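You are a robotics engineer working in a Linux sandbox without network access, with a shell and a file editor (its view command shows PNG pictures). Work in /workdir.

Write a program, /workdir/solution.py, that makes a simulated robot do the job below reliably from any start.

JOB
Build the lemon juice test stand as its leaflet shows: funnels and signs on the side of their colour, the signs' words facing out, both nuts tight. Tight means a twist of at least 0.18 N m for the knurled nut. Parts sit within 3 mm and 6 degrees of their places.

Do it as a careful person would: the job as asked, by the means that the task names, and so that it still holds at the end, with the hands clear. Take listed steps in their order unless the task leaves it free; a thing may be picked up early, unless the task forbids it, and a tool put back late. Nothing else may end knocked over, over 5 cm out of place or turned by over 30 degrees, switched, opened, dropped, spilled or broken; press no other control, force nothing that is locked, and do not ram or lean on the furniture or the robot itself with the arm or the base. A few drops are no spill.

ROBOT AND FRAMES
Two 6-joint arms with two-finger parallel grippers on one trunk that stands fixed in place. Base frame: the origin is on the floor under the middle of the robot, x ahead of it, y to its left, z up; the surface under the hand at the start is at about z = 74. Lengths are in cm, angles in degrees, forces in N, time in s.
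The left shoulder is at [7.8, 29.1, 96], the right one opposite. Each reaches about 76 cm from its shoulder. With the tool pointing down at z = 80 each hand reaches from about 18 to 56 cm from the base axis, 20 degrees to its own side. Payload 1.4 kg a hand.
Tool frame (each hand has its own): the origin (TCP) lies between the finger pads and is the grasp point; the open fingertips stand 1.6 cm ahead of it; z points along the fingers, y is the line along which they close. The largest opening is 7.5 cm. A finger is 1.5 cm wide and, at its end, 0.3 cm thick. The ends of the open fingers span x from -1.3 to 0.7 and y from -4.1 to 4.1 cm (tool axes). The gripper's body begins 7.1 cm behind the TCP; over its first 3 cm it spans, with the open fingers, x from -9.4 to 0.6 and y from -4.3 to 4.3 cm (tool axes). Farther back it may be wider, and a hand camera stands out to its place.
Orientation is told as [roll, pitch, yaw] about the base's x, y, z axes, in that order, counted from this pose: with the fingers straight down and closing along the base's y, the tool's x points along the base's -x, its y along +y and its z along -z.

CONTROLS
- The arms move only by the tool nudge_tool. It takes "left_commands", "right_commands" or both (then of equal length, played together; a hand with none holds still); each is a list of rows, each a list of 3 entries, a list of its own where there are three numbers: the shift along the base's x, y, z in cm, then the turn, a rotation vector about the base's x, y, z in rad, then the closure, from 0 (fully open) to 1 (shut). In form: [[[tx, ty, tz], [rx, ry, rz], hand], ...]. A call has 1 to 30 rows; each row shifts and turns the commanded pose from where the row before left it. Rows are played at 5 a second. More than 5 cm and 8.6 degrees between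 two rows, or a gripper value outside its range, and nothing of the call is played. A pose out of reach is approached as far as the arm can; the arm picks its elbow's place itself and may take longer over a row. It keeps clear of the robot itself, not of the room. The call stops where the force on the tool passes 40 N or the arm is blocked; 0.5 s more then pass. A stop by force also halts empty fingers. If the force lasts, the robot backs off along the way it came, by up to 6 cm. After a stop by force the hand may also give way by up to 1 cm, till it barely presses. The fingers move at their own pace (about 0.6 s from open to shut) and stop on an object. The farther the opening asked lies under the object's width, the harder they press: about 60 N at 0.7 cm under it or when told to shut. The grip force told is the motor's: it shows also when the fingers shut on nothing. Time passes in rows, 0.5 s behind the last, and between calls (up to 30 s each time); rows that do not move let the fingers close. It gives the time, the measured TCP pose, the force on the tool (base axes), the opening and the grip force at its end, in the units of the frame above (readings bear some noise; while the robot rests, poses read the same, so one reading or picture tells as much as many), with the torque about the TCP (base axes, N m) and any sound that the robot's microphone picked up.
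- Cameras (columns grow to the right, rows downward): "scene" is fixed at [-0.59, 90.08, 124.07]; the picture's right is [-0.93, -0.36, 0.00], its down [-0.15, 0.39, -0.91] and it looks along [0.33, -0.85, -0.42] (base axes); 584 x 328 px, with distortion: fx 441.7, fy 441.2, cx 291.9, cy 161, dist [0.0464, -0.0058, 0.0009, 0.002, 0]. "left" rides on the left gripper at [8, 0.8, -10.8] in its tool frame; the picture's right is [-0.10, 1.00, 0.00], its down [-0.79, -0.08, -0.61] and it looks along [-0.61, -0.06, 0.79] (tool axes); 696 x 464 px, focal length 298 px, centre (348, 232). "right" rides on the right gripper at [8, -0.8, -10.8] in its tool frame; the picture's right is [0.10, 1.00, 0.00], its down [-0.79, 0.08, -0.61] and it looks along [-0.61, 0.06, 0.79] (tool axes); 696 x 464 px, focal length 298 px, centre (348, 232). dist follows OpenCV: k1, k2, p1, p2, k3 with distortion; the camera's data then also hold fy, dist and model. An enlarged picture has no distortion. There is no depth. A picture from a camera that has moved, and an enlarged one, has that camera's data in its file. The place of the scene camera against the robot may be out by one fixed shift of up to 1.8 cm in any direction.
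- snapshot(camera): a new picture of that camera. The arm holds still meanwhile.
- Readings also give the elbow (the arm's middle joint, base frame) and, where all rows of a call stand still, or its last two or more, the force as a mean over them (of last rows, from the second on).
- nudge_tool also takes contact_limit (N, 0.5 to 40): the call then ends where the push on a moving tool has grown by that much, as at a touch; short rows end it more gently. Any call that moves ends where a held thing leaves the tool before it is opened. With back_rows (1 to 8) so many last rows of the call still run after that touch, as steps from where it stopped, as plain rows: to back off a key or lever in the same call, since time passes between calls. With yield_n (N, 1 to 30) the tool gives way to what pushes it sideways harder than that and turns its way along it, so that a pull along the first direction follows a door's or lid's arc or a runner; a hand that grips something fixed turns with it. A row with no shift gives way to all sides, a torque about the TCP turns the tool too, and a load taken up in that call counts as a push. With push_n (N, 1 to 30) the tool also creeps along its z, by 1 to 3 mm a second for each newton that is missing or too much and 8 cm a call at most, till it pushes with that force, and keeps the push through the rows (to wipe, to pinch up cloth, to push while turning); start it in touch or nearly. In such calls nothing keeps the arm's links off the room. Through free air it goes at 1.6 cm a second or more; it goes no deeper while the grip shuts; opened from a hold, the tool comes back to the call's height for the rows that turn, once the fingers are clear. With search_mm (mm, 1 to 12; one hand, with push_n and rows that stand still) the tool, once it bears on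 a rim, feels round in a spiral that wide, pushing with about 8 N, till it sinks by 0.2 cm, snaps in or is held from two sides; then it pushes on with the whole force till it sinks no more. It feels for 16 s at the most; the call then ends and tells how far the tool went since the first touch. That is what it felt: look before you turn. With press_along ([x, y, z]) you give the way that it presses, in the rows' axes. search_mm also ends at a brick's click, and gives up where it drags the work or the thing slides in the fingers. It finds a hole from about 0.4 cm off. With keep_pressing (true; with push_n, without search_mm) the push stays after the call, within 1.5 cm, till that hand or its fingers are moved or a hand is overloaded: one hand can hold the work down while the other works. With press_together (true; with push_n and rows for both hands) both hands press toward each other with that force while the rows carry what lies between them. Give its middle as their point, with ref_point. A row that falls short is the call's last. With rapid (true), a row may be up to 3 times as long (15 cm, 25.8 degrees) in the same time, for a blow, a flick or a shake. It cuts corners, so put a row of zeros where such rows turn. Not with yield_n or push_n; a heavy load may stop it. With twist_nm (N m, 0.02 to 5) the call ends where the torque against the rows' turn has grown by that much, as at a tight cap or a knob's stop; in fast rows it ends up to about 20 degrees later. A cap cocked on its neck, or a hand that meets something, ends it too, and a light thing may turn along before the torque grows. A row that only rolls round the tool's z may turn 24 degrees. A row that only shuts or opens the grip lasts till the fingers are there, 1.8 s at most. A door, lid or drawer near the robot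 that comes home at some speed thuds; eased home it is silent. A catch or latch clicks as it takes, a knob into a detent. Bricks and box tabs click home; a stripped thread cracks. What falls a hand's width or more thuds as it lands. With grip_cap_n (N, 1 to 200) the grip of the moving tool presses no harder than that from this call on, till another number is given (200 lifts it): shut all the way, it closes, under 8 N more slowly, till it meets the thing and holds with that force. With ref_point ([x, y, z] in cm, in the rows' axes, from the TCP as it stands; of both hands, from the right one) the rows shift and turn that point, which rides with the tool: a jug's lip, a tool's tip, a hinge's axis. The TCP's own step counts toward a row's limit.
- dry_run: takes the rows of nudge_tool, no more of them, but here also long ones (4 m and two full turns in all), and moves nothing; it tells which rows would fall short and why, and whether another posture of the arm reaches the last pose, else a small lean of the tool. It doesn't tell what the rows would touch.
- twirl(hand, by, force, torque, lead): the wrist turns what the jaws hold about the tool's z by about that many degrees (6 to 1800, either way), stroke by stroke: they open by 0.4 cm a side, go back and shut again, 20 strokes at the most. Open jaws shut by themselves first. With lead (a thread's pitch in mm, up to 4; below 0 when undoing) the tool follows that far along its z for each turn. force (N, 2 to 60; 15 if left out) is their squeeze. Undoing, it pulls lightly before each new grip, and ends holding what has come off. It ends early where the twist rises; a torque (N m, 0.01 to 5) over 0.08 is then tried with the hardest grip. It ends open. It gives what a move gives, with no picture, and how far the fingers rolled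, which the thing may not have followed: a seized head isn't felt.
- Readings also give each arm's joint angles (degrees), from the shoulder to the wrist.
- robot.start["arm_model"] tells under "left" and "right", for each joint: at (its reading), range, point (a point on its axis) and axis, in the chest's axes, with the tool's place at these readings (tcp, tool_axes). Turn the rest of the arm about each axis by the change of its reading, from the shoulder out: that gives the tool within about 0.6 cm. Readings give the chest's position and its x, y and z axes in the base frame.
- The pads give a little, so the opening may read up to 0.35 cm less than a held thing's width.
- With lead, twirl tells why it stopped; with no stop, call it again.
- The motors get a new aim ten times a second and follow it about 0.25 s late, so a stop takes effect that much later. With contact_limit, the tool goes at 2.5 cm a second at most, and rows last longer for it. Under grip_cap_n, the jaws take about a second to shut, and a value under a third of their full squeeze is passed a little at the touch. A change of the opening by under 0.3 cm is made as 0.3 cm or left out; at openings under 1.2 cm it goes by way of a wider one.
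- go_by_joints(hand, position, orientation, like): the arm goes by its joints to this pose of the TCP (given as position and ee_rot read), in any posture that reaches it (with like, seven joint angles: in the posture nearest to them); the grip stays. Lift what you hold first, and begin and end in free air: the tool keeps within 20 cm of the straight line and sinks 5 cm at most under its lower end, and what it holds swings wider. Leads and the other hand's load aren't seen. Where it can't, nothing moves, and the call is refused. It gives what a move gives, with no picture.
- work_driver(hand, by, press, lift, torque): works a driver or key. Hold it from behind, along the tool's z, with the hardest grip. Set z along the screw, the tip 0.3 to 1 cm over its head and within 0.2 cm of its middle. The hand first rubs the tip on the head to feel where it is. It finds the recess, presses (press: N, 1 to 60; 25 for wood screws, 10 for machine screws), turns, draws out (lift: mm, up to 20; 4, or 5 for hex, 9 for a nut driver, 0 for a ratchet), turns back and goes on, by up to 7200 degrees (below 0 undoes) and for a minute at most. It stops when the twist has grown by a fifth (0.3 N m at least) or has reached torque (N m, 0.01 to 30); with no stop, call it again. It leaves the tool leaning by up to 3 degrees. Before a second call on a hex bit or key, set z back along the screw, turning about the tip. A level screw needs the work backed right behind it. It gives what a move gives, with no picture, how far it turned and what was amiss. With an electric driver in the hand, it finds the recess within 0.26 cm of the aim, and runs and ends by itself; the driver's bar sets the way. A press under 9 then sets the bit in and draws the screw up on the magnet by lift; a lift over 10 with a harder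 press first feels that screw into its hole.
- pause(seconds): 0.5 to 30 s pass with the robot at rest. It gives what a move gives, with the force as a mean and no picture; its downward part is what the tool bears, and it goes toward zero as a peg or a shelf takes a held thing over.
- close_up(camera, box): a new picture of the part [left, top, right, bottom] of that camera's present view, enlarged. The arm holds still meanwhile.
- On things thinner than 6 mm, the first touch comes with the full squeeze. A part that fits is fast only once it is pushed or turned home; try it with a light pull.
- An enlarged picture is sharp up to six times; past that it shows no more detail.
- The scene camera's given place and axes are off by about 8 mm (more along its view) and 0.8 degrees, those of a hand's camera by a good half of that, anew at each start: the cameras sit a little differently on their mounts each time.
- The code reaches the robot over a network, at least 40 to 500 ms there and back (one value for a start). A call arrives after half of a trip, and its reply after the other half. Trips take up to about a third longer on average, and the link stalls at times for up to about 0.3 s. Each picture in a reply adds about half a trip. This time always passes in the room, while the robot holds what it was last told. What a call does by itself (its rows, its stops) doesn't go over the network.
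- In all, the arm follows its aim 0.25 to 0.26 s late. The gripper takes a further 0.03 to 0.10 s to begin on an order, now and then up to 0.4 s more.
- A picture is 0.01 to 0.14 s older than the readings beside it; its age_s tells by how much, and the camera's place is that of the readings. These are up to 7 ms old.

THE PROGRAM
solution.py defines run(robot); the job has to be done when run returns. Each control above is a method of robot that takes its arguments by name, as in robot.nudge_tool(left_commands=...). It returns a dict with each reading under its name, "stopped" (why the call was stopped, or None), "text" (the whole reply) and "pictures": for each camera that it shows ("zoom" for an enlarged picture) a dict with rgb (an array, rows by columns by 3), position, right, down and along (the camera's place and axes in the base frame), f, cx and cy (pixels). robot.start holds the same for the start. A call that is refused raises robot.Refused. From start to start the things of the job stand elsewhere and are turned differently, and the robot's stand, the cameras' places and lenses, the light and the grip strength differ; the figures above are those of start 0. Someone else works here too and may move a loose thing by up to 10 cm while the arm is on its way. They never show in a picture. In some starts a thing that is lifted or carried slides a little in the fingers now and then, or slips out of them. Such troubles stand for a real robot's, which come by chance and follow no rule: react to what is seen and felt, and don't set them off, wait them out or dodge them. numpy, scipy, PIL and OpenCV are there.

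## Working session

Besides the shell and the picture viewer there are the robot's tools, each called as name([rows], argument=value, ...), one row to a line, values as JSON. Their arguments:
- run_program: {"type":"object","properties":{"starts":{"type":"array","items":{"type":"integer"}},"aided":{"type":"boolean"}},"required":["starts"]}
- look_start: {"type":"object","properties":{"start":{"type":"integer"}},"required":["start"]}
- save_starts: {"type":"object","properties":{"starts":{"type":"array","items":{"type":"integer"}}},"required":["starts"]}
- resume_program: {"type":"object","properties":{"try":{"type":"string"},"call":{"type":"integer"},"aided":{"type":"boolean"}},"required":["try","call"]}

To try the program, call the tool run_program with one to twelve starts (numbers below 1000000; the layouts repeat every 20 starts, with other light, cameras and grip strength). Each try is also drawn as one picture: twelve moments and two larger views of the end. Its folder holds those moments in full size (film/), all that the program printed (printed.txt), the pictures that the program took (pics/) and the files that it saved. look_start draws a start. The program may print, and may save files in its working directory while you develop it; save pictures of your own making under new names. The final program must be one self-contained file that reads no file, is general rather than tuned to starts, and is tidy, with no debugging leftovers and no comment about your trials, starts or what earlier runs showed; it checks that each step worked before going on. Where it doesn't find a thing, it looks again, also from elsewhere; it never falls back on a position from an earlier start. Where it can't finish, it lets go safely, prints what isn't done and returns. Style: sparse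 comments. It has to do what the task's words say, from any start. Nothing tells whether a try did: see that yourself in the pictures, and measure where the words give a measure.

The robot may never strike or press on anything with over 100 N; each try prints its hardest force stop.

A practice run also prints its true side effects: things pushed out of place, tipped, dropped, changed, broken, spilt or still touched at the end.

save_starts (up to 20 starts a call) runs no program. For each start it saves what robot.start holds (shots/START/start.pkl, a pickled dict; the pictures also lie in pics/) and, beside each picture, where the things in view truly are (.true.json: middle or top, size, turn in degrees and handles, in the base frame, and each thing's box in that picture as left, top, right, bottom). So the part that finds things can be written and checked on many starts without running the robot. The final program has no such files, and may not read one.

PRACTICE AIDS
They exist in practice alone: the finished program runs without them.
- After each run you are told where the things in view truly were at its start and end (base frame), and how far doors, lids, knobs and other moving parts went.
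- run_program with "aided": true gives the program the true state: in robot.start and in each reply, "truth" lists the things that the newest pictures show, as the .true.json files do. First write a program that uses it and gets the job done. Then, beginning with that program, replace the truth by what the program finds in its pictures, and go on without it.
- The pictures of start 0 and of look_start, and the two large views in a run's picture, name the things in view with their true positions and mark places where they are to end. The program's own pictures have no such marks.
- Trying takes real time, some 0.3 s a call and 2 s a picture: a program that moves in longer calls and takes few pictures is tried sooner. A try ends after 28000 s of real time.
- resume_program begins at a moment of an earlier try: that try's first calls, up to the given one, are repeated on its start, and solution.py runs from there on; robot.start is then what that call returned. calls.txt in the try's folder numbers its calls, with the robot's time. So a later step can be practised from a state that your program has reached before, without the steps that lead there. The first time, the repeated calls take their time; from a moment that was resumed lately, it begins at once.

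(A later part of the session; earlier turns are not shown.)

```bash
cd /workdir && grep -n -A48 "def centre_stack" src/*.py | grep -n "log\|say\|DEV\|#" ; for d in runs/069_start* runs/070_start*; do echo "== $d"; grep -a -i "centr\|stack" $d/say.txt | cut -c1-170 | head -12; done
```

```text
11:src/j_hands.py-296-        say('    led', step_to(target, arm.tool @ held)) #dev
37:src/j_hands.py-322-            say('    lifted', round(above, 2), round(height() - depth, 2)) #dev
42:src/j_hands.py-327-        say('    down', step_to(goal, arm.tool @ arm.load[1])) #dev
== runs/069_start176
    CENTRE 0 0.83 0.59 63 [-0.16 -0.04] [-0.11 -0.04  0.    0.03 -0.24 -0.35]
    CENTRE 1 0.79 0.55 70 [-0.14 -0.1 ] [-0.14 -0.08  0.02  0.34  0.02 -0.08]
    CENTRE 2 0.77 0.56 72 [-0.11  0.02] [-0.09  0.04  0.    0.22 -0.17 -0.17]
    CENTRE 0 0.87 0.79 74 [ 0.15 -0.01] [ 0.15 -0.03  0.03 -0.33  0.31  0.24]
    CENTRE 1 0.88 0.8 76 [-0.03 -0.03] [-0.01 -0.04  0.02 -0.23  0.11  0.29]
== runs/069_start177
    CENTRE 0 0.8 0.6 63 [ 0.05 -0.11] [ 0.03 -0.09  0.02  0.32  0.16  0.18]
    CENTRE 0 0.88 0.82 36 [0.11 0.13] [ 0.14  0.14 -0.01  0.21 -0.04  0.25]
    CENTRE 1 0.88 0.78 35 [0.14 0.04] [ 0.17  0.04 -0.01  0.1  -0.09  0.24]
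    CENTRE 2 0.88 0.76 34 [-0.02  0.02] [-0.    0.03 -0.01  0.09 -0.05  0.1 ]
== runs/069_start178
    CENTRE 0 0.84 0.79 74 [-0.    0.02] [-0.04  0.05  0.04  0.4   0.15  0.29]
    CENTRE 0 0.96 0.97 6 [-0.12  0.  ] [-0.11  0.    0.    0.    0.07  0.13]
== runs/069_start179
    CENTRE 0 0.88 0.76 34 [-0.12 -0.11] [-0.11 -0.13 -0.03 -0.31 -0.04 -0.12]
    CENTRE 1 0.79 0.56 40 [ 0.05 -0.03] [ 0.06 -0.05 -0.03 -0.36 -0.   -0.09]
    CENTRE 0 0.86 0.78 89 [-0.08  0.07] [-0.1   0.06  0.01 -0.2   0.14 -0.08]
== runs/069_start180
    CENTRE 0 0.73 0.64 50 [ 0.03 -0.16] [-0.01 -0.12  0.04  0.55  0.24  0.36]
    CENTRE 1 0.73 0.62 52 [ 0.03 -0.13] [-0.02 -0.1   0.04  0.49  0.25  0.33]
    CENTRE 2 0.75 0.63 53 [-0.05  0.05] [-0.09  0.09  0.05  0.57  0.21  0.32]
    CENTRE 0 0.84 0.78 30 [ 0.13 -0.02] [ 0.11 -0.01 -0.01  0.14  0.03 -0.19]
== runs/069_start181
    CENTRE 0 0.77 0.63 75 [0.23 0.14] [ 0.25  0.15  0.01  0.16 -0.02 -0.27]
    CENTRE 1 0.78 0.65 73 [0.19 0.08] [ 0.21  0.09  0.02  0.28  0.15 -0.25]
    CENTRE 2 0.78 0.66 72 [ 0.07 -0.  ] [ 0.09  0.01  0.01  0.15  0.05 -0.25]
    CENTRE 0 0.29 0.28 6 [-0.  0.] [ 0.    0.    0.   -0.01 -0.01  0.08]
== runs/069_start182
    CENTRE 0 0.95 0.92 76 [-0.13  0.09] [-0.17  0.07 -0.05 -0.32  0.16  0.26]
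    CENTRE 1 0.95 0.93 75 [-0.11  0.01] [-0.13 -0.01 -0.04 -0.33  0.1   0.21]
    CENTRE 0 0.85 0.6 61 [-0.07  0.14] [-0.03  0.13 -0.   -0.03 -0.12  0.36]
    CENTRE 1 0.82 0.59 67 [-0.12  0.09] [-0.05  0.09 -0.02  0.03 -0.44  0.45]
    CENTRE 2 0.79 0.57 71 [-0.08  0.04] [-0.02  0.03 -0.01 -0.07 -0.31  0.46]
== runs/069_start183
    CENTRE 0 0.81 0.63 92 [-0.15 -0.05] [-0.17 -0.04  0.01  0.1   0.23  0.05]
    CENTRE 1 0.82 0.72 105 [-0.09 -0.11] [-0.12 -0.09  0.01  0.29  0.23  0.13]
    CENTRE 2 0.83 0.64 104 [-0.1  -0.04] [-0.12 -0.02  0.01  0.25  0.12  0.12]
    CENTRE 0 0.83 0.43 82 [-0.07 -0.08] [-0.09 -0.07 -0.05  0.21  0.06 -0.23]
== runs/069_start186
    CENTRE 0 0.74 0.63 80 [-0.16 -0.02] [-0.18 -0.01  0.    0.14  0.22  0.13]
    CENTRE 1 0.82 0.71 75 [-0.11 -0.01] [-0.13  0.    0.01  0.19  0.22  0.13]
    CENTRE 0 0.86 0.79 55 [-0.14 -0.03] [-0.15 -0.02 -0.01  0.09  0.2  -0.04]
    CENTRE 1 0.89 0.84 54 [-0.09 -0.03] [-0.11 -0.02 -0.02  0.15  0.16 -0.17]
== runs/069_start187
    CENTRE 0 0.91 0.88 33 [-0.05 -0.17] [-0.06 -0.2  -0.04 -0.47 -0.1   0.13]
    CENTRE 1 0.88 0.79 32 [ 0.05 -0.14] [ 0.04 -0.17 -0.04 -0.42 -0.19  0.16]
    CENTRE 2 0.87 0.77 33 [ 0.13 -0.08] [ 0.11 -0.11 -0.04 -0.43 -0.11  0.3 ]
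    CENTRE 0 0.73 0.35 79 [0.18 0.05] [ 0.19  0.09 -0.06  0.55  0.16  0.21]
    CENTRE 1 0.78 0.38 72 [0.16 0.01] [ 0.16  0.05 -0.06  0.5   0.21  0.21]
    CENTRE 2 0.83 0.36 64 [0.01 0.07] [ 0.01  0.09 -0.05  0.37  0.06 -0.03]
== runs/069_start191
    CENTRE 0 0.87 0.81 94 [ 0.13 -0.11] [ 0.18 -0.16  0.06 -0.66  0.12  0.61]
    CENTRE 1 0.8 0.7 106 [-0.16  0.02] [-0.11 -0.01  0.04 -0.45  0.17  0.62]
    CENTRE 2 0.82 0.78 102 [-0.06  0.04] [-0.01  0.01  0.04 -0.46  0.14  0.64]
    CENTRE 0 0.76 0.55 120 [0.12 0.11] [0.06 0.13 0.02 0.27 0.27 0.55]
    CENTRE 1 0.79 0.61 117 [ 0.05 -0.03] [-0.02 -0.01  0.02  0.26  0.21  0.61]
== runs/069_start251
    CENTRE 0 0.92 0.85 97 [-0.16  0.06] [-0.1   0.03  0.04 -0.54 -0.02  0.65]
    CENTRE 1 0.88 0.81 102 [-0.08  0.04] [-0.02  0.    0.05 -0.63 -0.04  0.62]
    CENTRE 0 0.89 0.85 100 [-0.05 -0.1 ] [-0.1  -0.08  0.01  0.14  0.17  0.45]
== runs/070_start261
    CENTRE bridge 0.88 0.86 63 [-0.12  0.  ]
    CENTRE bridge 0.88 0.85 63 [-0.09 -0.06]
    CENTRE bridge 0.43 0.47 3 [0.06 0.  ]
    CENTRE funnel 0.59 0.44 45 [-0.01 -0.01]
== runs/070_start262
    CENTRE bridge 0.88 0.89 12 [0.01 0.  ]
    CENTRE funnel 0.64 0.49 46 [ 0.12 -0.04]
    CENTRE bridge 0.88 0.88 12 [-0.15  0.01]
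    CENTRE funnel 0.66 0.49 44 [0.   0.03]
    CENTRE bridge 0.86 0.47 55 [-0.19  0.13]
    CENTRE bridge 0.84 0.48 60 [-0.16  0.11]
    CENTRE bridge 0.79 0.51 69 [-0.1   0.01]
== runs/070_start263
    CENTRE bridge 0.82 0.66 81 [-0.14 -0.1 ]
    CENTRE bridge 0.81 0.61 82 [-0.17 -0.05]
    CENTRE bridge 0.8 0.6 97 [-0.12 -0.04]
    CENTRE bridge 0.88 0.71 55 [0.27 0.07]
    CENTRE bridge 0.81 0.58 56 [-0.14 -0.13]
    CENTRE bridge 0.83 0.58 75 [-0.11 -0.03]
== runs/070_start264
    CENTRE bridge 0.83 0.67 64 [0.22 0.05]
    CENTRE bridge 0.84 0.63 61 [ 0.22 -0.01]
    CENTRE bridge 0.85 0.76 55 [-0.06 -0.07]
    CENTRE bridge 0.85 0.6 62 [-0.2   0.05]
    CENTRE bridge 0.77 0.5 75 [-0.14  0.  ]
    CENTRE bridge 0.74 0.47 80 [-0.13 -0.02]
== runs/070_start265
    CENTRE bridge 0.81 0.68 98 [-0.2   0.02]
    CENTRE bridge 0.82 0.58 106 [-0.14  0.03]
    CENTRE bridge 0.83 0.53 108 [-0.11 -0.03]
    CENTRE bridge 0.78 0.47 89 [-0.15 -0.11]
    CENTRE bridge 0.83 0.61 92 [-0.1  -0.06]
== runs/070_start266
    CENTRE bridge 0.75 0.48 62 [-0.13 -0.16]
    CENTRE bridge 0.8 0.68 59 [-0.   -0.07]
    CENTRE bridge 0.94 0.93 53 [0.03 0.1 ]
== runs/070_start267
    CENTRE bridge 0.91 0.87 32 [-0.15 -0.08]
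    CENTRE bridge 0.88 0.83 37 [-0.14  0.  ]
    CENTRE bridge 0.87 0.81 36 [0.01 0.02]
    CENTRE bridge 0.89 0.88 60 [0.05 0.09]
== runs/070_start269
    CENTRE bridge 0.85 0.75 39 [ 0.15 -0.2 ]
    CENTRE bridge 0.91 0.83 31 [-0.   -0.04]
    CENTRE bridge 0.89 0.63 47 [-0.16  0.03]
    CENTRE bridge 0.9 0.82 52 [-0.14 -0.  ]
    CENTRE bridge 0.91 0.9 49 [-0.12 -0.03]
== runs/070_start270
    CENTRE bridge 0.81 0.66 30 [-0.19 -0.07]
    CENTRE bridge 0.8 0.61 30 [-0.14 -0.02]
    CENTRE bridge 0.81 0.67 31 [-0.08 -0.  ]
    CENTRE bridge 0.9 0.89 62 [-0.15  0.02]
    CENTRE bridge 0.9 0.87 61 [-0.09  0.09]
    CENTRE bridge 0.88 0.84 60 [-0.15  0.08]
== runs/070_start272
    CENTRE bridge 0.87 0.62 81 [0.21 0.08]
    CENTRE bridge 0.88 0.87 80 [0.11 0.06]
    CENTRE bridge 0.89 0.87 77 [0.08 0.02]
    CENTRE bridge 0.76 0.68 86 [-0.16 -0.01]
    CENTRE bridge 0.77 0.65 87 [-0.14 -0.02]
    CENTRE bridge 0.81 0.73 85 [0.02 0.03]
== runs/070_start274
    CENTRE bridge 0.71 0.71 13 [-0.14 -0.  ]
    CENTRE funnel 0.59 0.51 43 [0.02 0.11]
    CENTRE bridge 0.78 0.79 7 [-0.06 -0.  ]
    CENTRE funnel 0.61 0.5 43 [0.06 0.06]
== runs/070_start275
    CENTRE bridge 0.88 0.78 85 [-0.04 -0.05]
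    CENTRE bridge 0.88 0.82 87 [ 0.03 -0.15]
    CENTRE bridge 0.84 0.73 97 [-0.06 -0.06]
```

```bash
cd /workdir && seq_() { awk -v a=$2 -v b=$3 '$1>=a && $1<=b {printf "%s", substr($4,1,1)}' $1/calls.txt; echo; }; echo 269; seq_ runs/070_start269 105 190; echo 262; seq_ runs/070_start262 775 850; echo 263; grep -a -n -B3 -A6 "not where it was" runs/070_start263/say.txt | cut -c1-140 | head -30; ls runs/072_start355/pics | sed -n '1,24p' | tr '\n' ' '; echo; n=$(grep -n "def find_again\|def search\|def look_for" solution.py); echo "$n"; sed -n '/^def run/,$p' solution.py; sed -n '/^def carry_out/,/^def /p;/^def do_step/,/^def /p' solution.py
```

```text
269
scnnncncnnnnnnnncncnggnnsnsnsnncncncncnnnncncncncncncnnnncnnnnscnnnscnnnnnnnnnnscnnncn
262
ncnnncnncncnnnncncnggnnsnsnsncncncnncnnnncncnncnnnncnnnnnncnnncncnnnnncncnnc
263
135-CK 187 glass1 407.9 425 57
136-407.9 188 glass [('pick', 'left', 35, [43.3 , 15.98])), ('seat', 'left', 35, [58.05,  1.68]))]
137-    see glass 0.18 0.09 157 [ 0.01  0.03  0.02 -0.1  -0.    0.  ]
138:    TROUBLE the glass is not where it was
139-    see glass 0.08 0.07 464 [0.54 0.17 0.31 0.06 0.05 0.  ]
140-      like 0.3 0.28 0.27 [43.84 16.14 78.08] 0
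141-    see glass 0.08 0.07 464 [0.54 0.17 0.31 0.06 0.05 0.  ]
142-      like 0.3 0.28 0.27 [43.84 16.14 78.08] 0
143-    see glass 0.09 0.07 464 [ 0.59  0.2   0.28  0.07 -0.05  0.  ]
144-      like 0.3 0.28 0.27 [43.89 16.17 78.08] 0
000_left.json 000_left.png 000_right.json 000_right.png 000_scene.json 000_scene.png 002_left.json 002_left.png 003_right.json 003_right.png 006_left.json 006_left.png 007_right.json 007_right.png 011_left.json 011_left.png 013_left.json 013_left.png 016_left.json 016_left.png 018_left.json 018_left.png 021_left.json 021_left.png 
784:    def search(self):
1666:    def search(self, changes):
1940:def find_again(room, part, *guesses):
def run(robot):
    room = Room(robot)
    room.seats = make_seats(room)
    try:
        survey(room)
        find_missing(room)
        look_ahead(room)
        build(room)
    except Exception as trouble:
        print(f"Stopped: {trouble}.")
    withdraw(room)
    left = [seat.name for seat in room.seats if not seat.done]
    print("Not done: " + ", ".join(left) if left else "The stand is built.")
```

```bash
cd /workdir && sed -n '2440,2584p' solution.py; grep -n "Astray(" solution.py
```

```text
        return False


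def put_aside(room, part, places=None):
    places = free_poses(room, part) if places is None else places
    if not (places and any(step_on(room, part, places) for _ in range(10))):
        raise NoWay(f"there is no place for the {part.name}")


def empty_hands(room, but=None):
    for arm in room.arms:
        if arm.load and arm.load[0] is not but and not room.holder(but):
            put_aside(room, arm.load[0])


def make_way(room, part, goals):
    """Moves aside the nearest loose part that keeps the hands from this one; tells if there was one."""
    parts = room.parts
    loose = [p for p in parts if p is not part and not p.done and p.kind not in ("slab", "rack", "sign")]
    loose.sort(key=lambda p: norm(p.pose[:2, 3] - part.pose[:2, 3]))
    for count, other in enumerate(loose[:4]):
        with contextlib.suppress(NoWay):
            try:
                room.parts = [p for p in parts if p not in loose[:count + 1]]
                Planner(room, part, goals).steps()
            finally:
                room.parts = parts
            put_aside(room, other, free_poses(room, other, keep_out=[(drum((20, 0), (20, 9)), upright(part.pose))]))
            return True
    return False


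def look_ahead(room):
    """Moves aside, while there is room for it, each part that the growing stand would keep the hands from."""
    future = copy.copy(room)
    future.parts, future.seats = [p for p in room.parts if p.kind in ("slab", "rack")], make_seats(future)
    for seat in future.seats:
        for part in room.parts:
            if part.kind == seat.kind not in ("sign", "post") and seat.side < 1 and not within_grasp(future, part, [part.pose]):
                with contextlib.suppress(NoWay):
                    put_aside(room, part, within_grasp(future, part, free_poses(room, part)[::1 if part.kind == "bridge" else 5]))
        seat.part = Part(seat.kind, seat.pose())
        future.parts.append(seat.part)


def find_missing(room):
    listed = collections.Counter((part.kind, part.colour) for part in room.parts)
    for kind, colour in (collections.Counter((seat.kind, seat.colour) for seat in room.seats) - listed).elements():
        part = Part(kind, standing(45, 0), None if colour == kind else colour)
        find_again(room, part)
        room.parts.append(part)


def fill(room, seat):
    """Puts a part in the seat, unless an earlier seat turns out to be empty."""
    free = [p for p in room.parts if (p.kind, p.colour) == (seat.kind, seat.colour) and not p.done]
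    part = min(free, key=lambda p: (not room.holder(p), norm(p.pose[:2, 3] - seat.pose()[:2, 3])))
    for _ in range(24):
        goals = turned(seat.pose(), 30 if part.kind == "cone" and not part.keyed else part.shape.period)
        try:
            if step_on(room, part, goals, seat):
                part.done, seat.part = True, part
        except NoWay:
            if not make_way(room, part, goals):
                if part.margin < 0.5:
                    raise
                part.margin = 0.4
        if seat.part or seat is not next_seat(room):
            return
    raise Trouble(f"the {part.name} could not be put in its place")


def fasten(room, seat):
    empty_hands(room)
    try:
        screw_on(room, seat)
        seat.done = True
    except Trouble as trouble:
        for arm in room.arms:
            arm.grip(NUT_OPENING)
        with contextlib.suppress(Trouble):
            find_again(room, seat.part)
        if not seat.takes(seat.part):
            reopen(room, seat)


def build(room):
    """Fills the seats in their order; looks the stand over before the sieves hide the funnels, and at the end."""
    for _ in range(len(room.seats) + 14):
        seat = next_seat(room)
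        if not seat:
            return
        if not seat.part:
            fill(room, seat)
        if seat.part and seat.kind == "nut":
            fasten(room, seat)
        else:
            seat.done = bool(seat.part)
        following = next_seat(room)
        if not following or (seat.kind, following.kind) == ("funnel", "sieve"):
            bridge = seat.below("bridge")
            with contextlib.suppress(Trouble):
                check_stand(room, look_round(room, bridge, bridge.pose[:3, 3]))


def lay_down(room, arm):
    """Lowers a part that can't be set down squarely onto a free place, just as it hangs, and lets go."""
    (part, held), start = arm.load, arm.tool
    centres, radii = room.balls(arm, arm.q[None], arm.grasp.opening, arm.load)
    for place in free_poses(room, part)[::12]:
        tool = shift(*(place - start @ held)[:2, 3], TABLE - (centres[0, :, 2] - radii).min()) @ start
        with contextlib.suppress(NoWay):
            room.travel(arm, arm.joints(shift(z=3) @ tool))
            arm.line(tool, 0.5, free=False)
            part.pose, arm.load = arm.tool @ held, None
            arm.grip(arm.grasp.opening)
            arm.line(arm.tool @ shift(z=-BACK_OFF))
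        if not arm.load:
            return


def withdraw(room):
    """Sets down whatever is still held and draws both hands back."""
        empty_hands(room)
    for arm in room.arms + room.arms[:1]:
            if arm.load:
                lay_down(room, arm)
            room.park(arm)


def run(robot):
    room = Room(robot)
    room.seats = make_seats(room)
    try:
        survey(room)
        find_missing(room)
        look_ahead(room)
        build(room)
    except Exception as trouble:
        print(f"Stopped: {trouble}.")
    withdraw(room)
    left = [seat.name for seat in room.seats if not seat.done]
    print("Not done: " + ", ".join(left) if left else "The stand is built.")
31:class Astray(Trouble):
474:                raise Astray(f"the {part.name} has slipped out")
1973:        raise Astray(f"the {part.name} is not where it was")
2055:        raise Astray(f"the {part.name} has not stayed where it was put")
```

```bash
cd /workdir && sed -n '1915,1978p' solution.py; sed -n '455,480p' solution.py; sed -n '2405,2441p' solution.py
python3 - <<'E'
import glob,re
for run in ('070','071','072'):
  for d in sorted(glob.glob(f'runs/{run}_start*')):
    s=''.join(l.split()[3][0] for l in open(d+'/calls.txt'))
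    print(d[5:], [m.start()+1 for m in re.finditer(r'(?:s[ng]+){2,}s',s) if m.start()>70])
E
```

```text
def likeliest(room, part, views, guesses):
    """The best score, for colour, edges and firm rest, that the part gets at a guess or anywhere else, and the pose."""
    shape, votes = part.shape, colour_votes(room, part, views)

    def rated(guess, least_colour=-1.0):
        fit = fit_resting(room, part, views, 0.4, DOUBT.get(part.kind, 2), guess, 0.3)
        colour, skin = max(votes(apply(fit.pose, shape.body)).mean(), least_colour), apply(fit.pose, shape.skin)
        low = skin[:, 2].min() - TABLE
        afloat = max(-low, min(low, *(solid.gap(T, skin, 3).min() for solid, T in room.solids([part]))))
        on_its_peg = part.kind == "sieve" and lean_of(fit.pose) > 165
        unsteady = 1 if on_its_peg else np.clip(afloat - 0.35, 0, 1)
        score = 0.5 * colour + fit.worth * min(1, fit.count / 60) - 0.3 * unsteady
        return score, shape.levelled(fit.pose)

    found = [rated(T, 0.3) for T in guesses]
    for count, rests in ((3, [standing(0, 0)]), (12, [laid_down(shape, T) for T in any_attitudes(100)]), (8, None)):
        found += [rated(T) for T in tumbled(votes, shape, room.table, count, rests)]
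    for _ in range(2):
        pose = max(found, key=lambda option: option[0])[1]
        variants = [pose, overturned(shape, pose), laid_down(shape, pose), laid_down(shape, overturned(shape, pose))]
        found += [rated(spun(votes, shape, T) if part.kind == "funnel" else T) for T in variants]
    return max(found, key=lambda option: option[0] + 0.05 * (lean_of(option[1]) < 1))


def find_again(room, part, *guesses):
    """Seeks a part, however it may lie: round its last place, then all over the table. Gives the wide views of it."""
    front, _, right, left = room.table
    last, guesses = np.r_[(part.pose @ part.shape.middle)[:2, 3], TABLE + 3], [part.pose, *guesses]
    elsewhere, found = grid((front + 12, front + 40), np.linspace(right + 20, left - 20, 3), [TABLE + 3]), []
    for place in [last, *sorted(elsewhere, key=lambda place: norm(place - last))]:
        views = look_round(room, part, place)
        score, pose = likeliest(room, part, views, guesses) if views else (0, None)
        if score > 0.6:
            close = look_round(room, part, (pose @ part.shape.middle)[:3, 3], closely=True) or views
            score, pose = likeliest(room, part, close, [pose])
            found.append((score, pose, views, close))
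            if score > 0.95:
                break
    score, pose, views, close = max(found, key=lambda option: option[0], default=(0, None, None, None))
    if score < 0.75:
        raise Lost(f"the {part.name} is not to be found")
    if norm(step_to(part.pose, pose)) > 10 or lean_of(pose) > 6:
        part.keyed = part.kind not in ("sign", "cone")
    if part.kind == "sign" and not part.keyed:
        pose, part.keyed = read_sign(room, max(close, key=lambda view: abs(apply(inv(pose), view.eye)[Y])), pose)
    part.pose = part.shape.levelled(overturned(part.shape, pose) if part.kind == "bridge" and lean_of(pose) > 90 else pose)
    return views


def pick(room, arm, part, grasp):
    """Takes the part and lifts it, unless a closer look calls for another plan."""
    room.park(arm.mate)
    arm.opening = grasp.opening
    room.travel(arm, arm.joints(part.pose @ grasp.pose @ shift(z=-BACK_OFF)))
    view = room.look(arm, np.vstack([corners_of(part, shift(d, d) @ part.pose) for d in (-0.7, 0.7)]))
    fit = fit_resting(room, part, [view], 0.4, 3 if part.keyed and part.kind == "cone" else DOUBT.get(part.kind, 3))
    if not fit.good:
        raise Astray(f"the {part.name} is not where it was")
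    pose = fit.pose
    if part.kind == "sign":
        pose, read = read_sign(room, view, pose)
        part.keyed |= read
    change = step_to(part.pose, pose)
    arms, count = list(commands), max(len(c) for c in commands.values())
    paths = np.array([np.vstack([arm.command, c, np.tile(c[-1], (count - len(c), 1))]) for arm, c in commands.items()])
    tools = forward(1, paths)
    steps = step_to(tools[:, :-1], tools[:, 1:])
    pieces = np.maximum(norm(steps[..., :3]) / 4.7, norm(steps[..., 3:]) / 8.2).max(0).astype(int) + 1
    paths = np.concatenate([np.linspace(paths[:, i], paths[:, i + 1], n + 1, axis=1)[:, 1:] for i, n in enumerate(pieces)], 1)
    for start in range(0, paths.shape[1], 30):
        rows = {arm.name + "_commands": arm.rows(path[start:start + 30]) for arm, path in zip(arms, paths)}
        reply = arms[0].robot.nudge_tool(**rows, **options)
        for arm in (arms[0], arms[0].mate):
            arm.read(reply, None if reply["stopped"] else arm.command)
        short = "out of reach" in reply["text"]
        if short or reply["stopped"]:
            for arm in (arms[0], arms[0].mate) if reply["stopped"] else arms:
                arm.reset()
        for arm in (arms[0], arms[0].mate):
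            if arm.load and ("left the tool" in (reply["stopped"] or "") or arm.width < 0.3 * arm.grasp.width):
                part, held = arm.load
                part.pose, arm.load = arm.tool @ held, None
                raise Astray(f"the {part.name} has slipped out")
        if short or reply["stopped"]:
            break
    return reply

# ---------------------------------------------------------------- shapes of the parts and of the hand

    """Draws the hand back from where a part has gone astray, and finds it and all that it has moved."""
    with contextlib.suppress(Trouble):
        arm.line(arm.tool @ shift(z=-BACK_OFF))
    check_stand(room, find_again(room, part, *guesses))


def step_on(room, part, goals, seat=None):
    """Takes the next step toward one of the goals, in a seat or on the table; tells if the part is there."""
    empty_hands(room, part)
    steps = Planner(room, part, goals).steps()
    (how, arm, grasp, pose), origin = steps[0], part.pose
    try:
        if how == "pick":
            pick(room, arm, part, grasp)
        elif seat and not part.keyed:
            show_to_mate(room, room.holder(part))
            return False
        elif how == "air":
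            hand_over(room, part, arm, grasp, pose)
        elif how == "table" or not seat:
            set_down(room, arm, pose)
        else:
            insert(room, arm, seat, pose)
            let_go(room, arm, pose)
            return seat.takes(part)
        return how == "seat"
    except Trouble as trouble:
        part.setbacks.append((arm, pose @ grasp.pose))
        with contextlib.suppress(Trouble):
            if isinstance(trouble, Astray):
                recover(room, arm, part, [origin, pose])
                return bool(seat) and seat.takes(part)
            if isinstance(trouble, Amiss):
                part.keyed = part.keyed and part.kind != "cone"
                check_stand(room, look_round(room, seat.support, seat.pose()[:3, 3], closely=seat.kind in ("sieve", "cone")))
        return False

070_start261 [259, 276, 469, 697, 837]
070_start262 [247, 267, 291, 749, 798, 938]
070_start263 [193, 322, 839, 1053]
070_start264 [276, 288, 714, 909]
070_start265 [316, 867, 1095]
070_start266 [261, 478, 671, 758, 925]
070_start267 [176, 338, 615, 856, 893, 1055]
070_start269 [129, 314, 885, 1080]
070_start270 [266, 794, 1021]
070_start272 [270, 753, 950]
070_start274 [315, 704, 849]
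070_start275 [297, 905, 1134]
071_start276 [238, 706, 758, 917]
071_start277 [328, 340, 802, 969]
071_start278 [271, 283, 736, 875]
071_start279 [264, 281, 299, 785, 979]
071_start280 [490, 510, 905, 1085]
071_start283 [301, 865, 1080]
071_start285 [329, 899, 962, 1174]
071_start287 [307, 381, 858, 1019]
071_start288 [336, 833, 846, 1027]
071_start289 [293, 802, 980]
071_start291 [355, 425, 1005, 1053, 1073, 1271]
071_start353 [339, 1027, 1215]
072_start281 [283, 295, 358, 710, 850]
072_start282 [279, 747, 935]
072_start284 [299, 311, 787, 980]
072_start286 [276, 328, 685, 767, 810, 967]
072_start290 [277, 788, 960]
072_start292 [288, 527, 542, 816, 982]
072_start340 [304, 695, 789, 893]
072_start348 [348, 558, 844, 854, 1006]
072_start354 [283, 328, 716, 755, 929]
072_start355 [289, 928, 1152]
072_start357 [278, 296, 793, 971]
072_start359 [285, 743, 803, 813, 886, 1094]
```

```bash
cd /workdir && cat > dev/ev.py <<'E'
import glob,sys,os,numpy as np,cv2
def sheet(name,events):
    rows=[]
    for st,c in events:
        fs=sorted((int(os.path.basename(f).split('_')[0]),f) for f in glob.glob(f'runs/072_start{st}/pics/*.png'))
        pick=[x for x in fs if x[0]<c][-3:]+[x for x in fs if x[0]>=c][1:2]+[x for x in fs if x[0]>=c][3:5]
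        row=[]
        for n,f in pick:
            im=cv2.imread(f);s=min(300/im.shape[1],200/im.shape[0]);im=cv2.resize(im,None,fx=s,fy=s,interpolation=cv2.INTER_AREA)
            t=np.zeros((202,302,3),np.uint8);t[:im.shape[0],:im.shape[1]]=im
            cv2.putText(t,f'{st}:{n}',(3,16),0,.55,(0,0,0),3);cv2.putText(t,f'{st}:{n}',(3,16),0,.55,(0,255,255),1);row.append(t)
        rows.append(np.hstack(row))
    cv2.imwrite(name,np.vstack(rows))
sheet('/tmp/ev_a.png',[(281,295),(281,358),(284,311),(286,328),(286,685),(286,810)])
sheet('/tmp/ev_b.png',[(292,527),(292,542),(340,789),(348,558),(348,854),(354,328)])
sheet('/tmp/ev_c.png',[(354,755),(357,296),(359,743),(359,803),(359,813),(359,886)])
E
python3 dev/ev.py
```

```text
(no output)
```

View /tmp/ev_a.png

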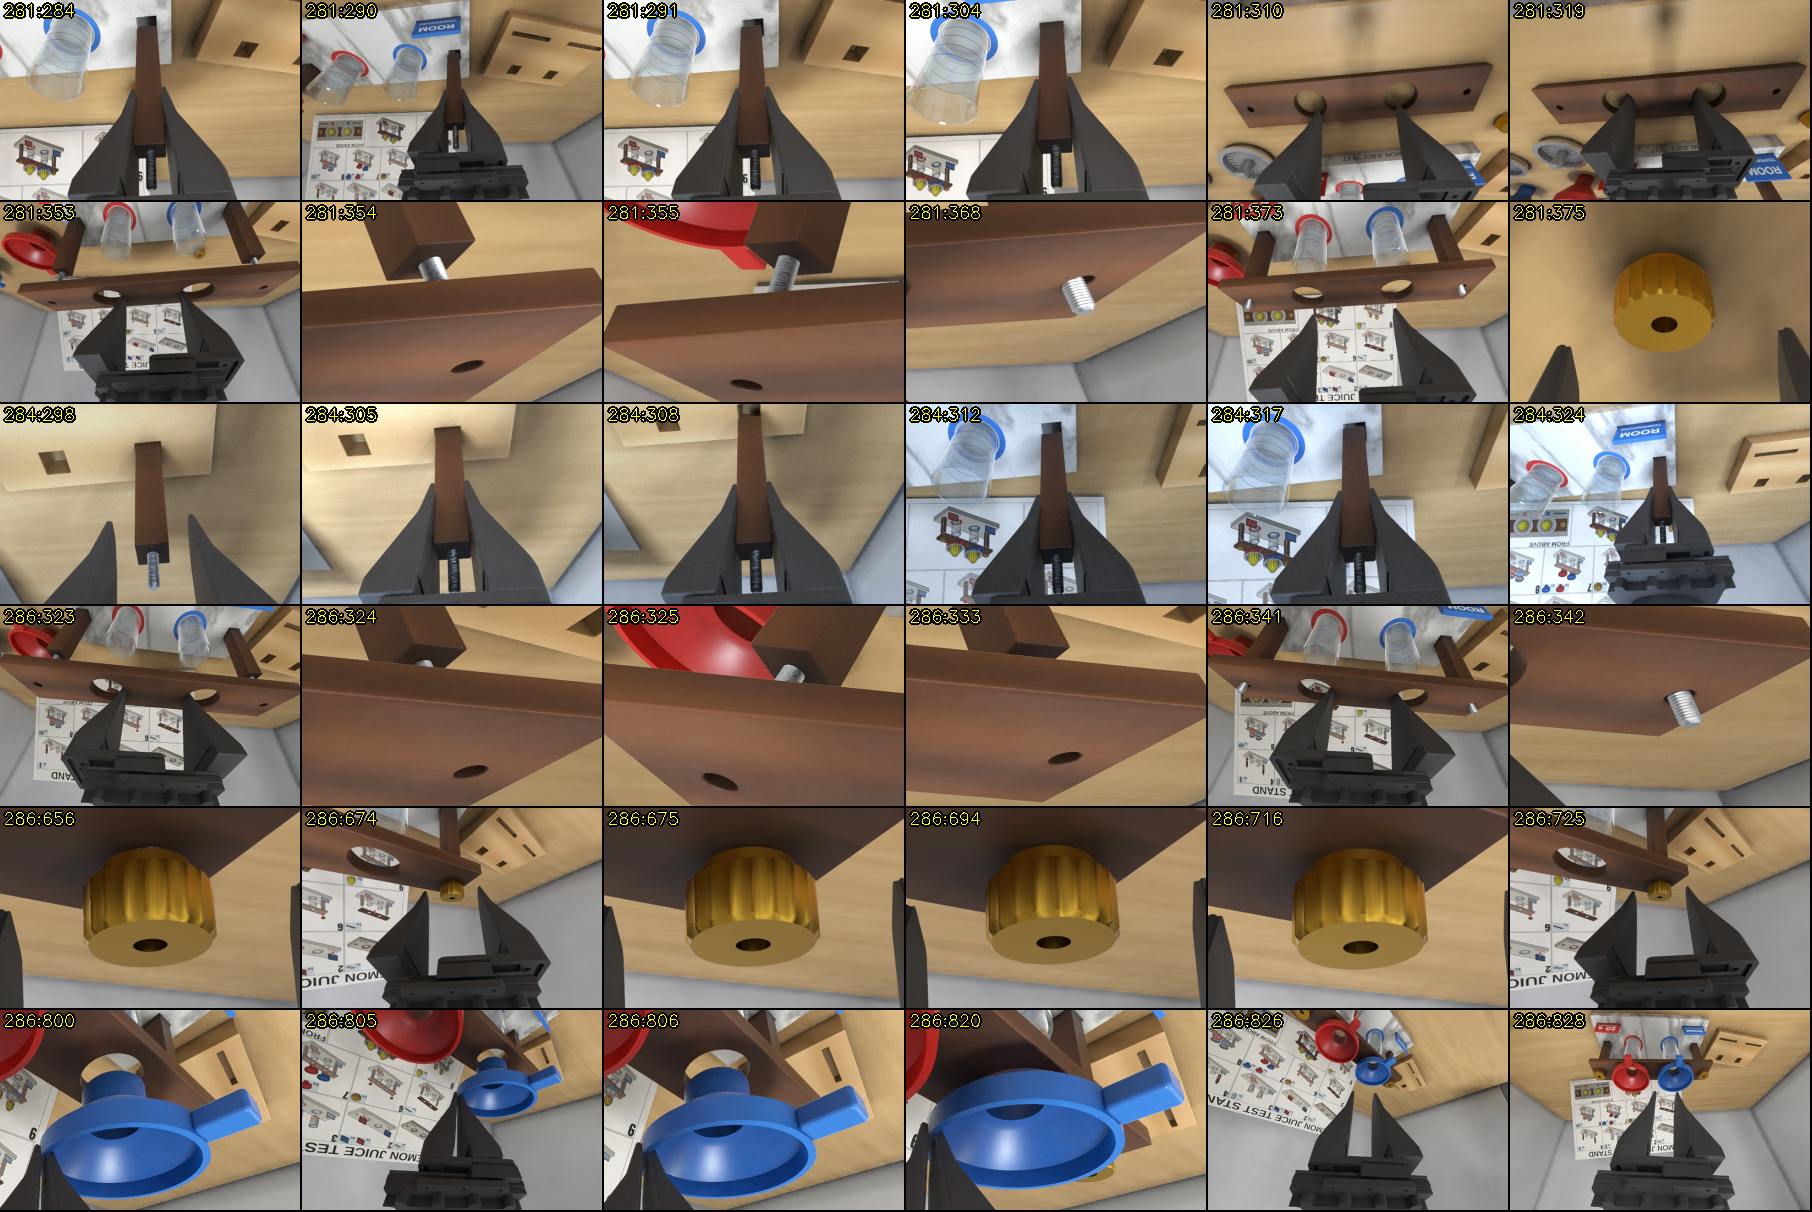

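View /tmp/ev_b.png

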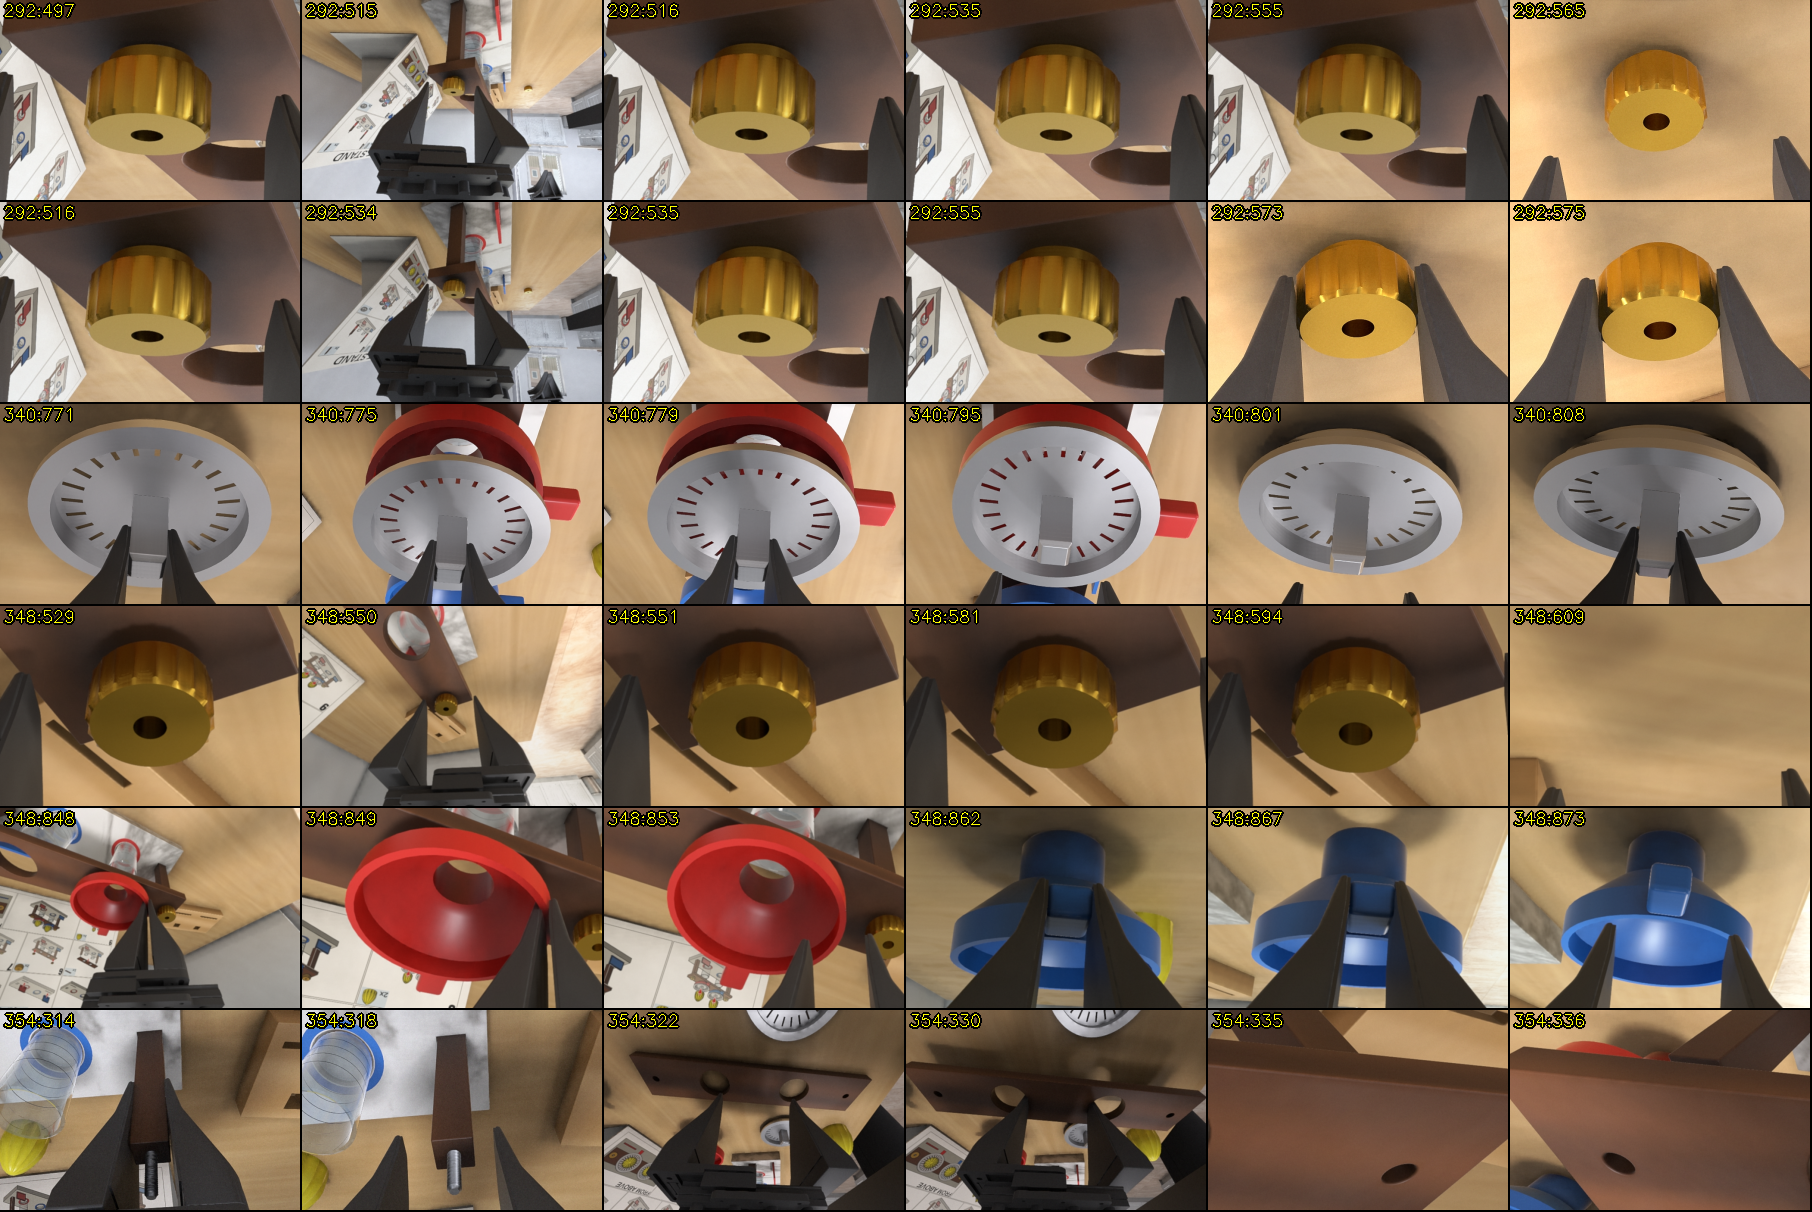

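View /tmp/ev_c.png

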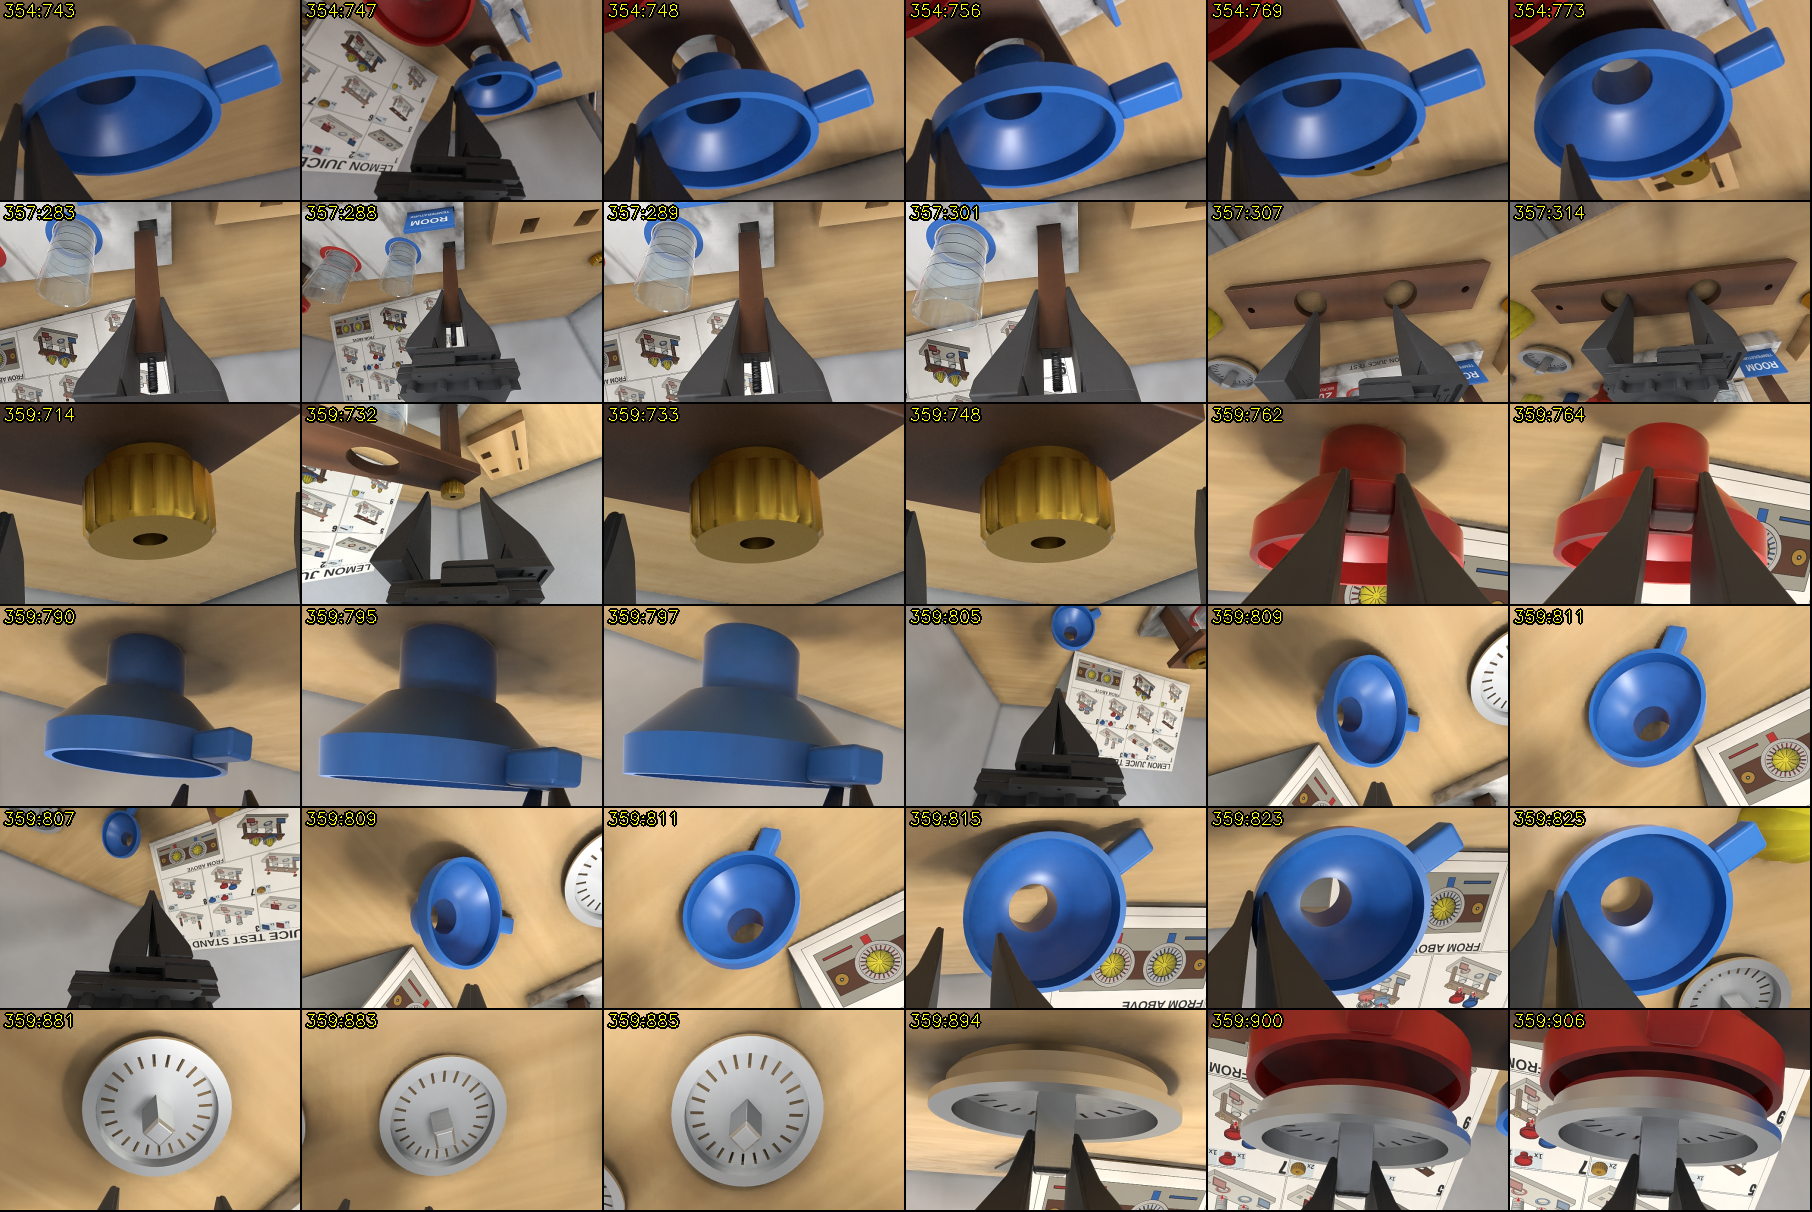

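```bash
cd /workdir && cat > dev/ev.py <<'E'
import glob,re,os,numpy as np,cv2
rows=[]
for d in sorted(glob.glob('runs/072_start*')):
    s=''.join(l.split()[3][0] for l in open(d+'/calls.txt'))
    fs=sorted((int(os.path.basename(f).split('_')[0]),f) for f in glob.glob(d+'/pics/*.png'));fs=[f for n,f in fs if n>0]
    calls=[i for i,c in enumerate(s) if c in 'sc'];assert len(calls)==len(fs),(d,len(calls),len(fs))
    ev=[m for m in re.finditer(r'(?:s[ng]+){2,}s',s) if m.start()>70][:-1]
    for m in ev:
        k=calls.index(m.start());row=[]
        for f in fs[k-2:k+1]+fs[k+3:k+4]:
            im=cv2.imread(f);z=min(210/im.shape[1],140/im.shape[0]);im=cv2.resize(im,None,fx=z,fy=z,interpolation=cv2.INTER_AREA)
            t=np.zeros((143,212,3),np.uint8);t[:im.shape[0],:im.shape[1]]=im;row.append(t)
        r=np.hstack(row+[np.full((143,14,3),255,np.uint8)])
        for col,w in(((0,0,0),3),((0,255,255),1)):cv2.putText(r,f'{d[-3:]}:{m.start()+1}',(3,16),0,.55,col,w)
        rows.append(r)
print(len(rows))
while len(rows)%20:rows.append(0*rows[0])
for i in range(0,len(rows),20):cv2.imwrite(f'/tmp/ev2_{i//20}.png',np.hstack([np.vstack(rows[i:i+10]),np.vstack(rows[i+10:i+20])]))
E
python3 dev/ev.py; ls /tmp/ev2_*
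```

```text
41
/tmp/ev2_0.png
/tmp/ev2_1.png
/tmp/ev2_2.png
```

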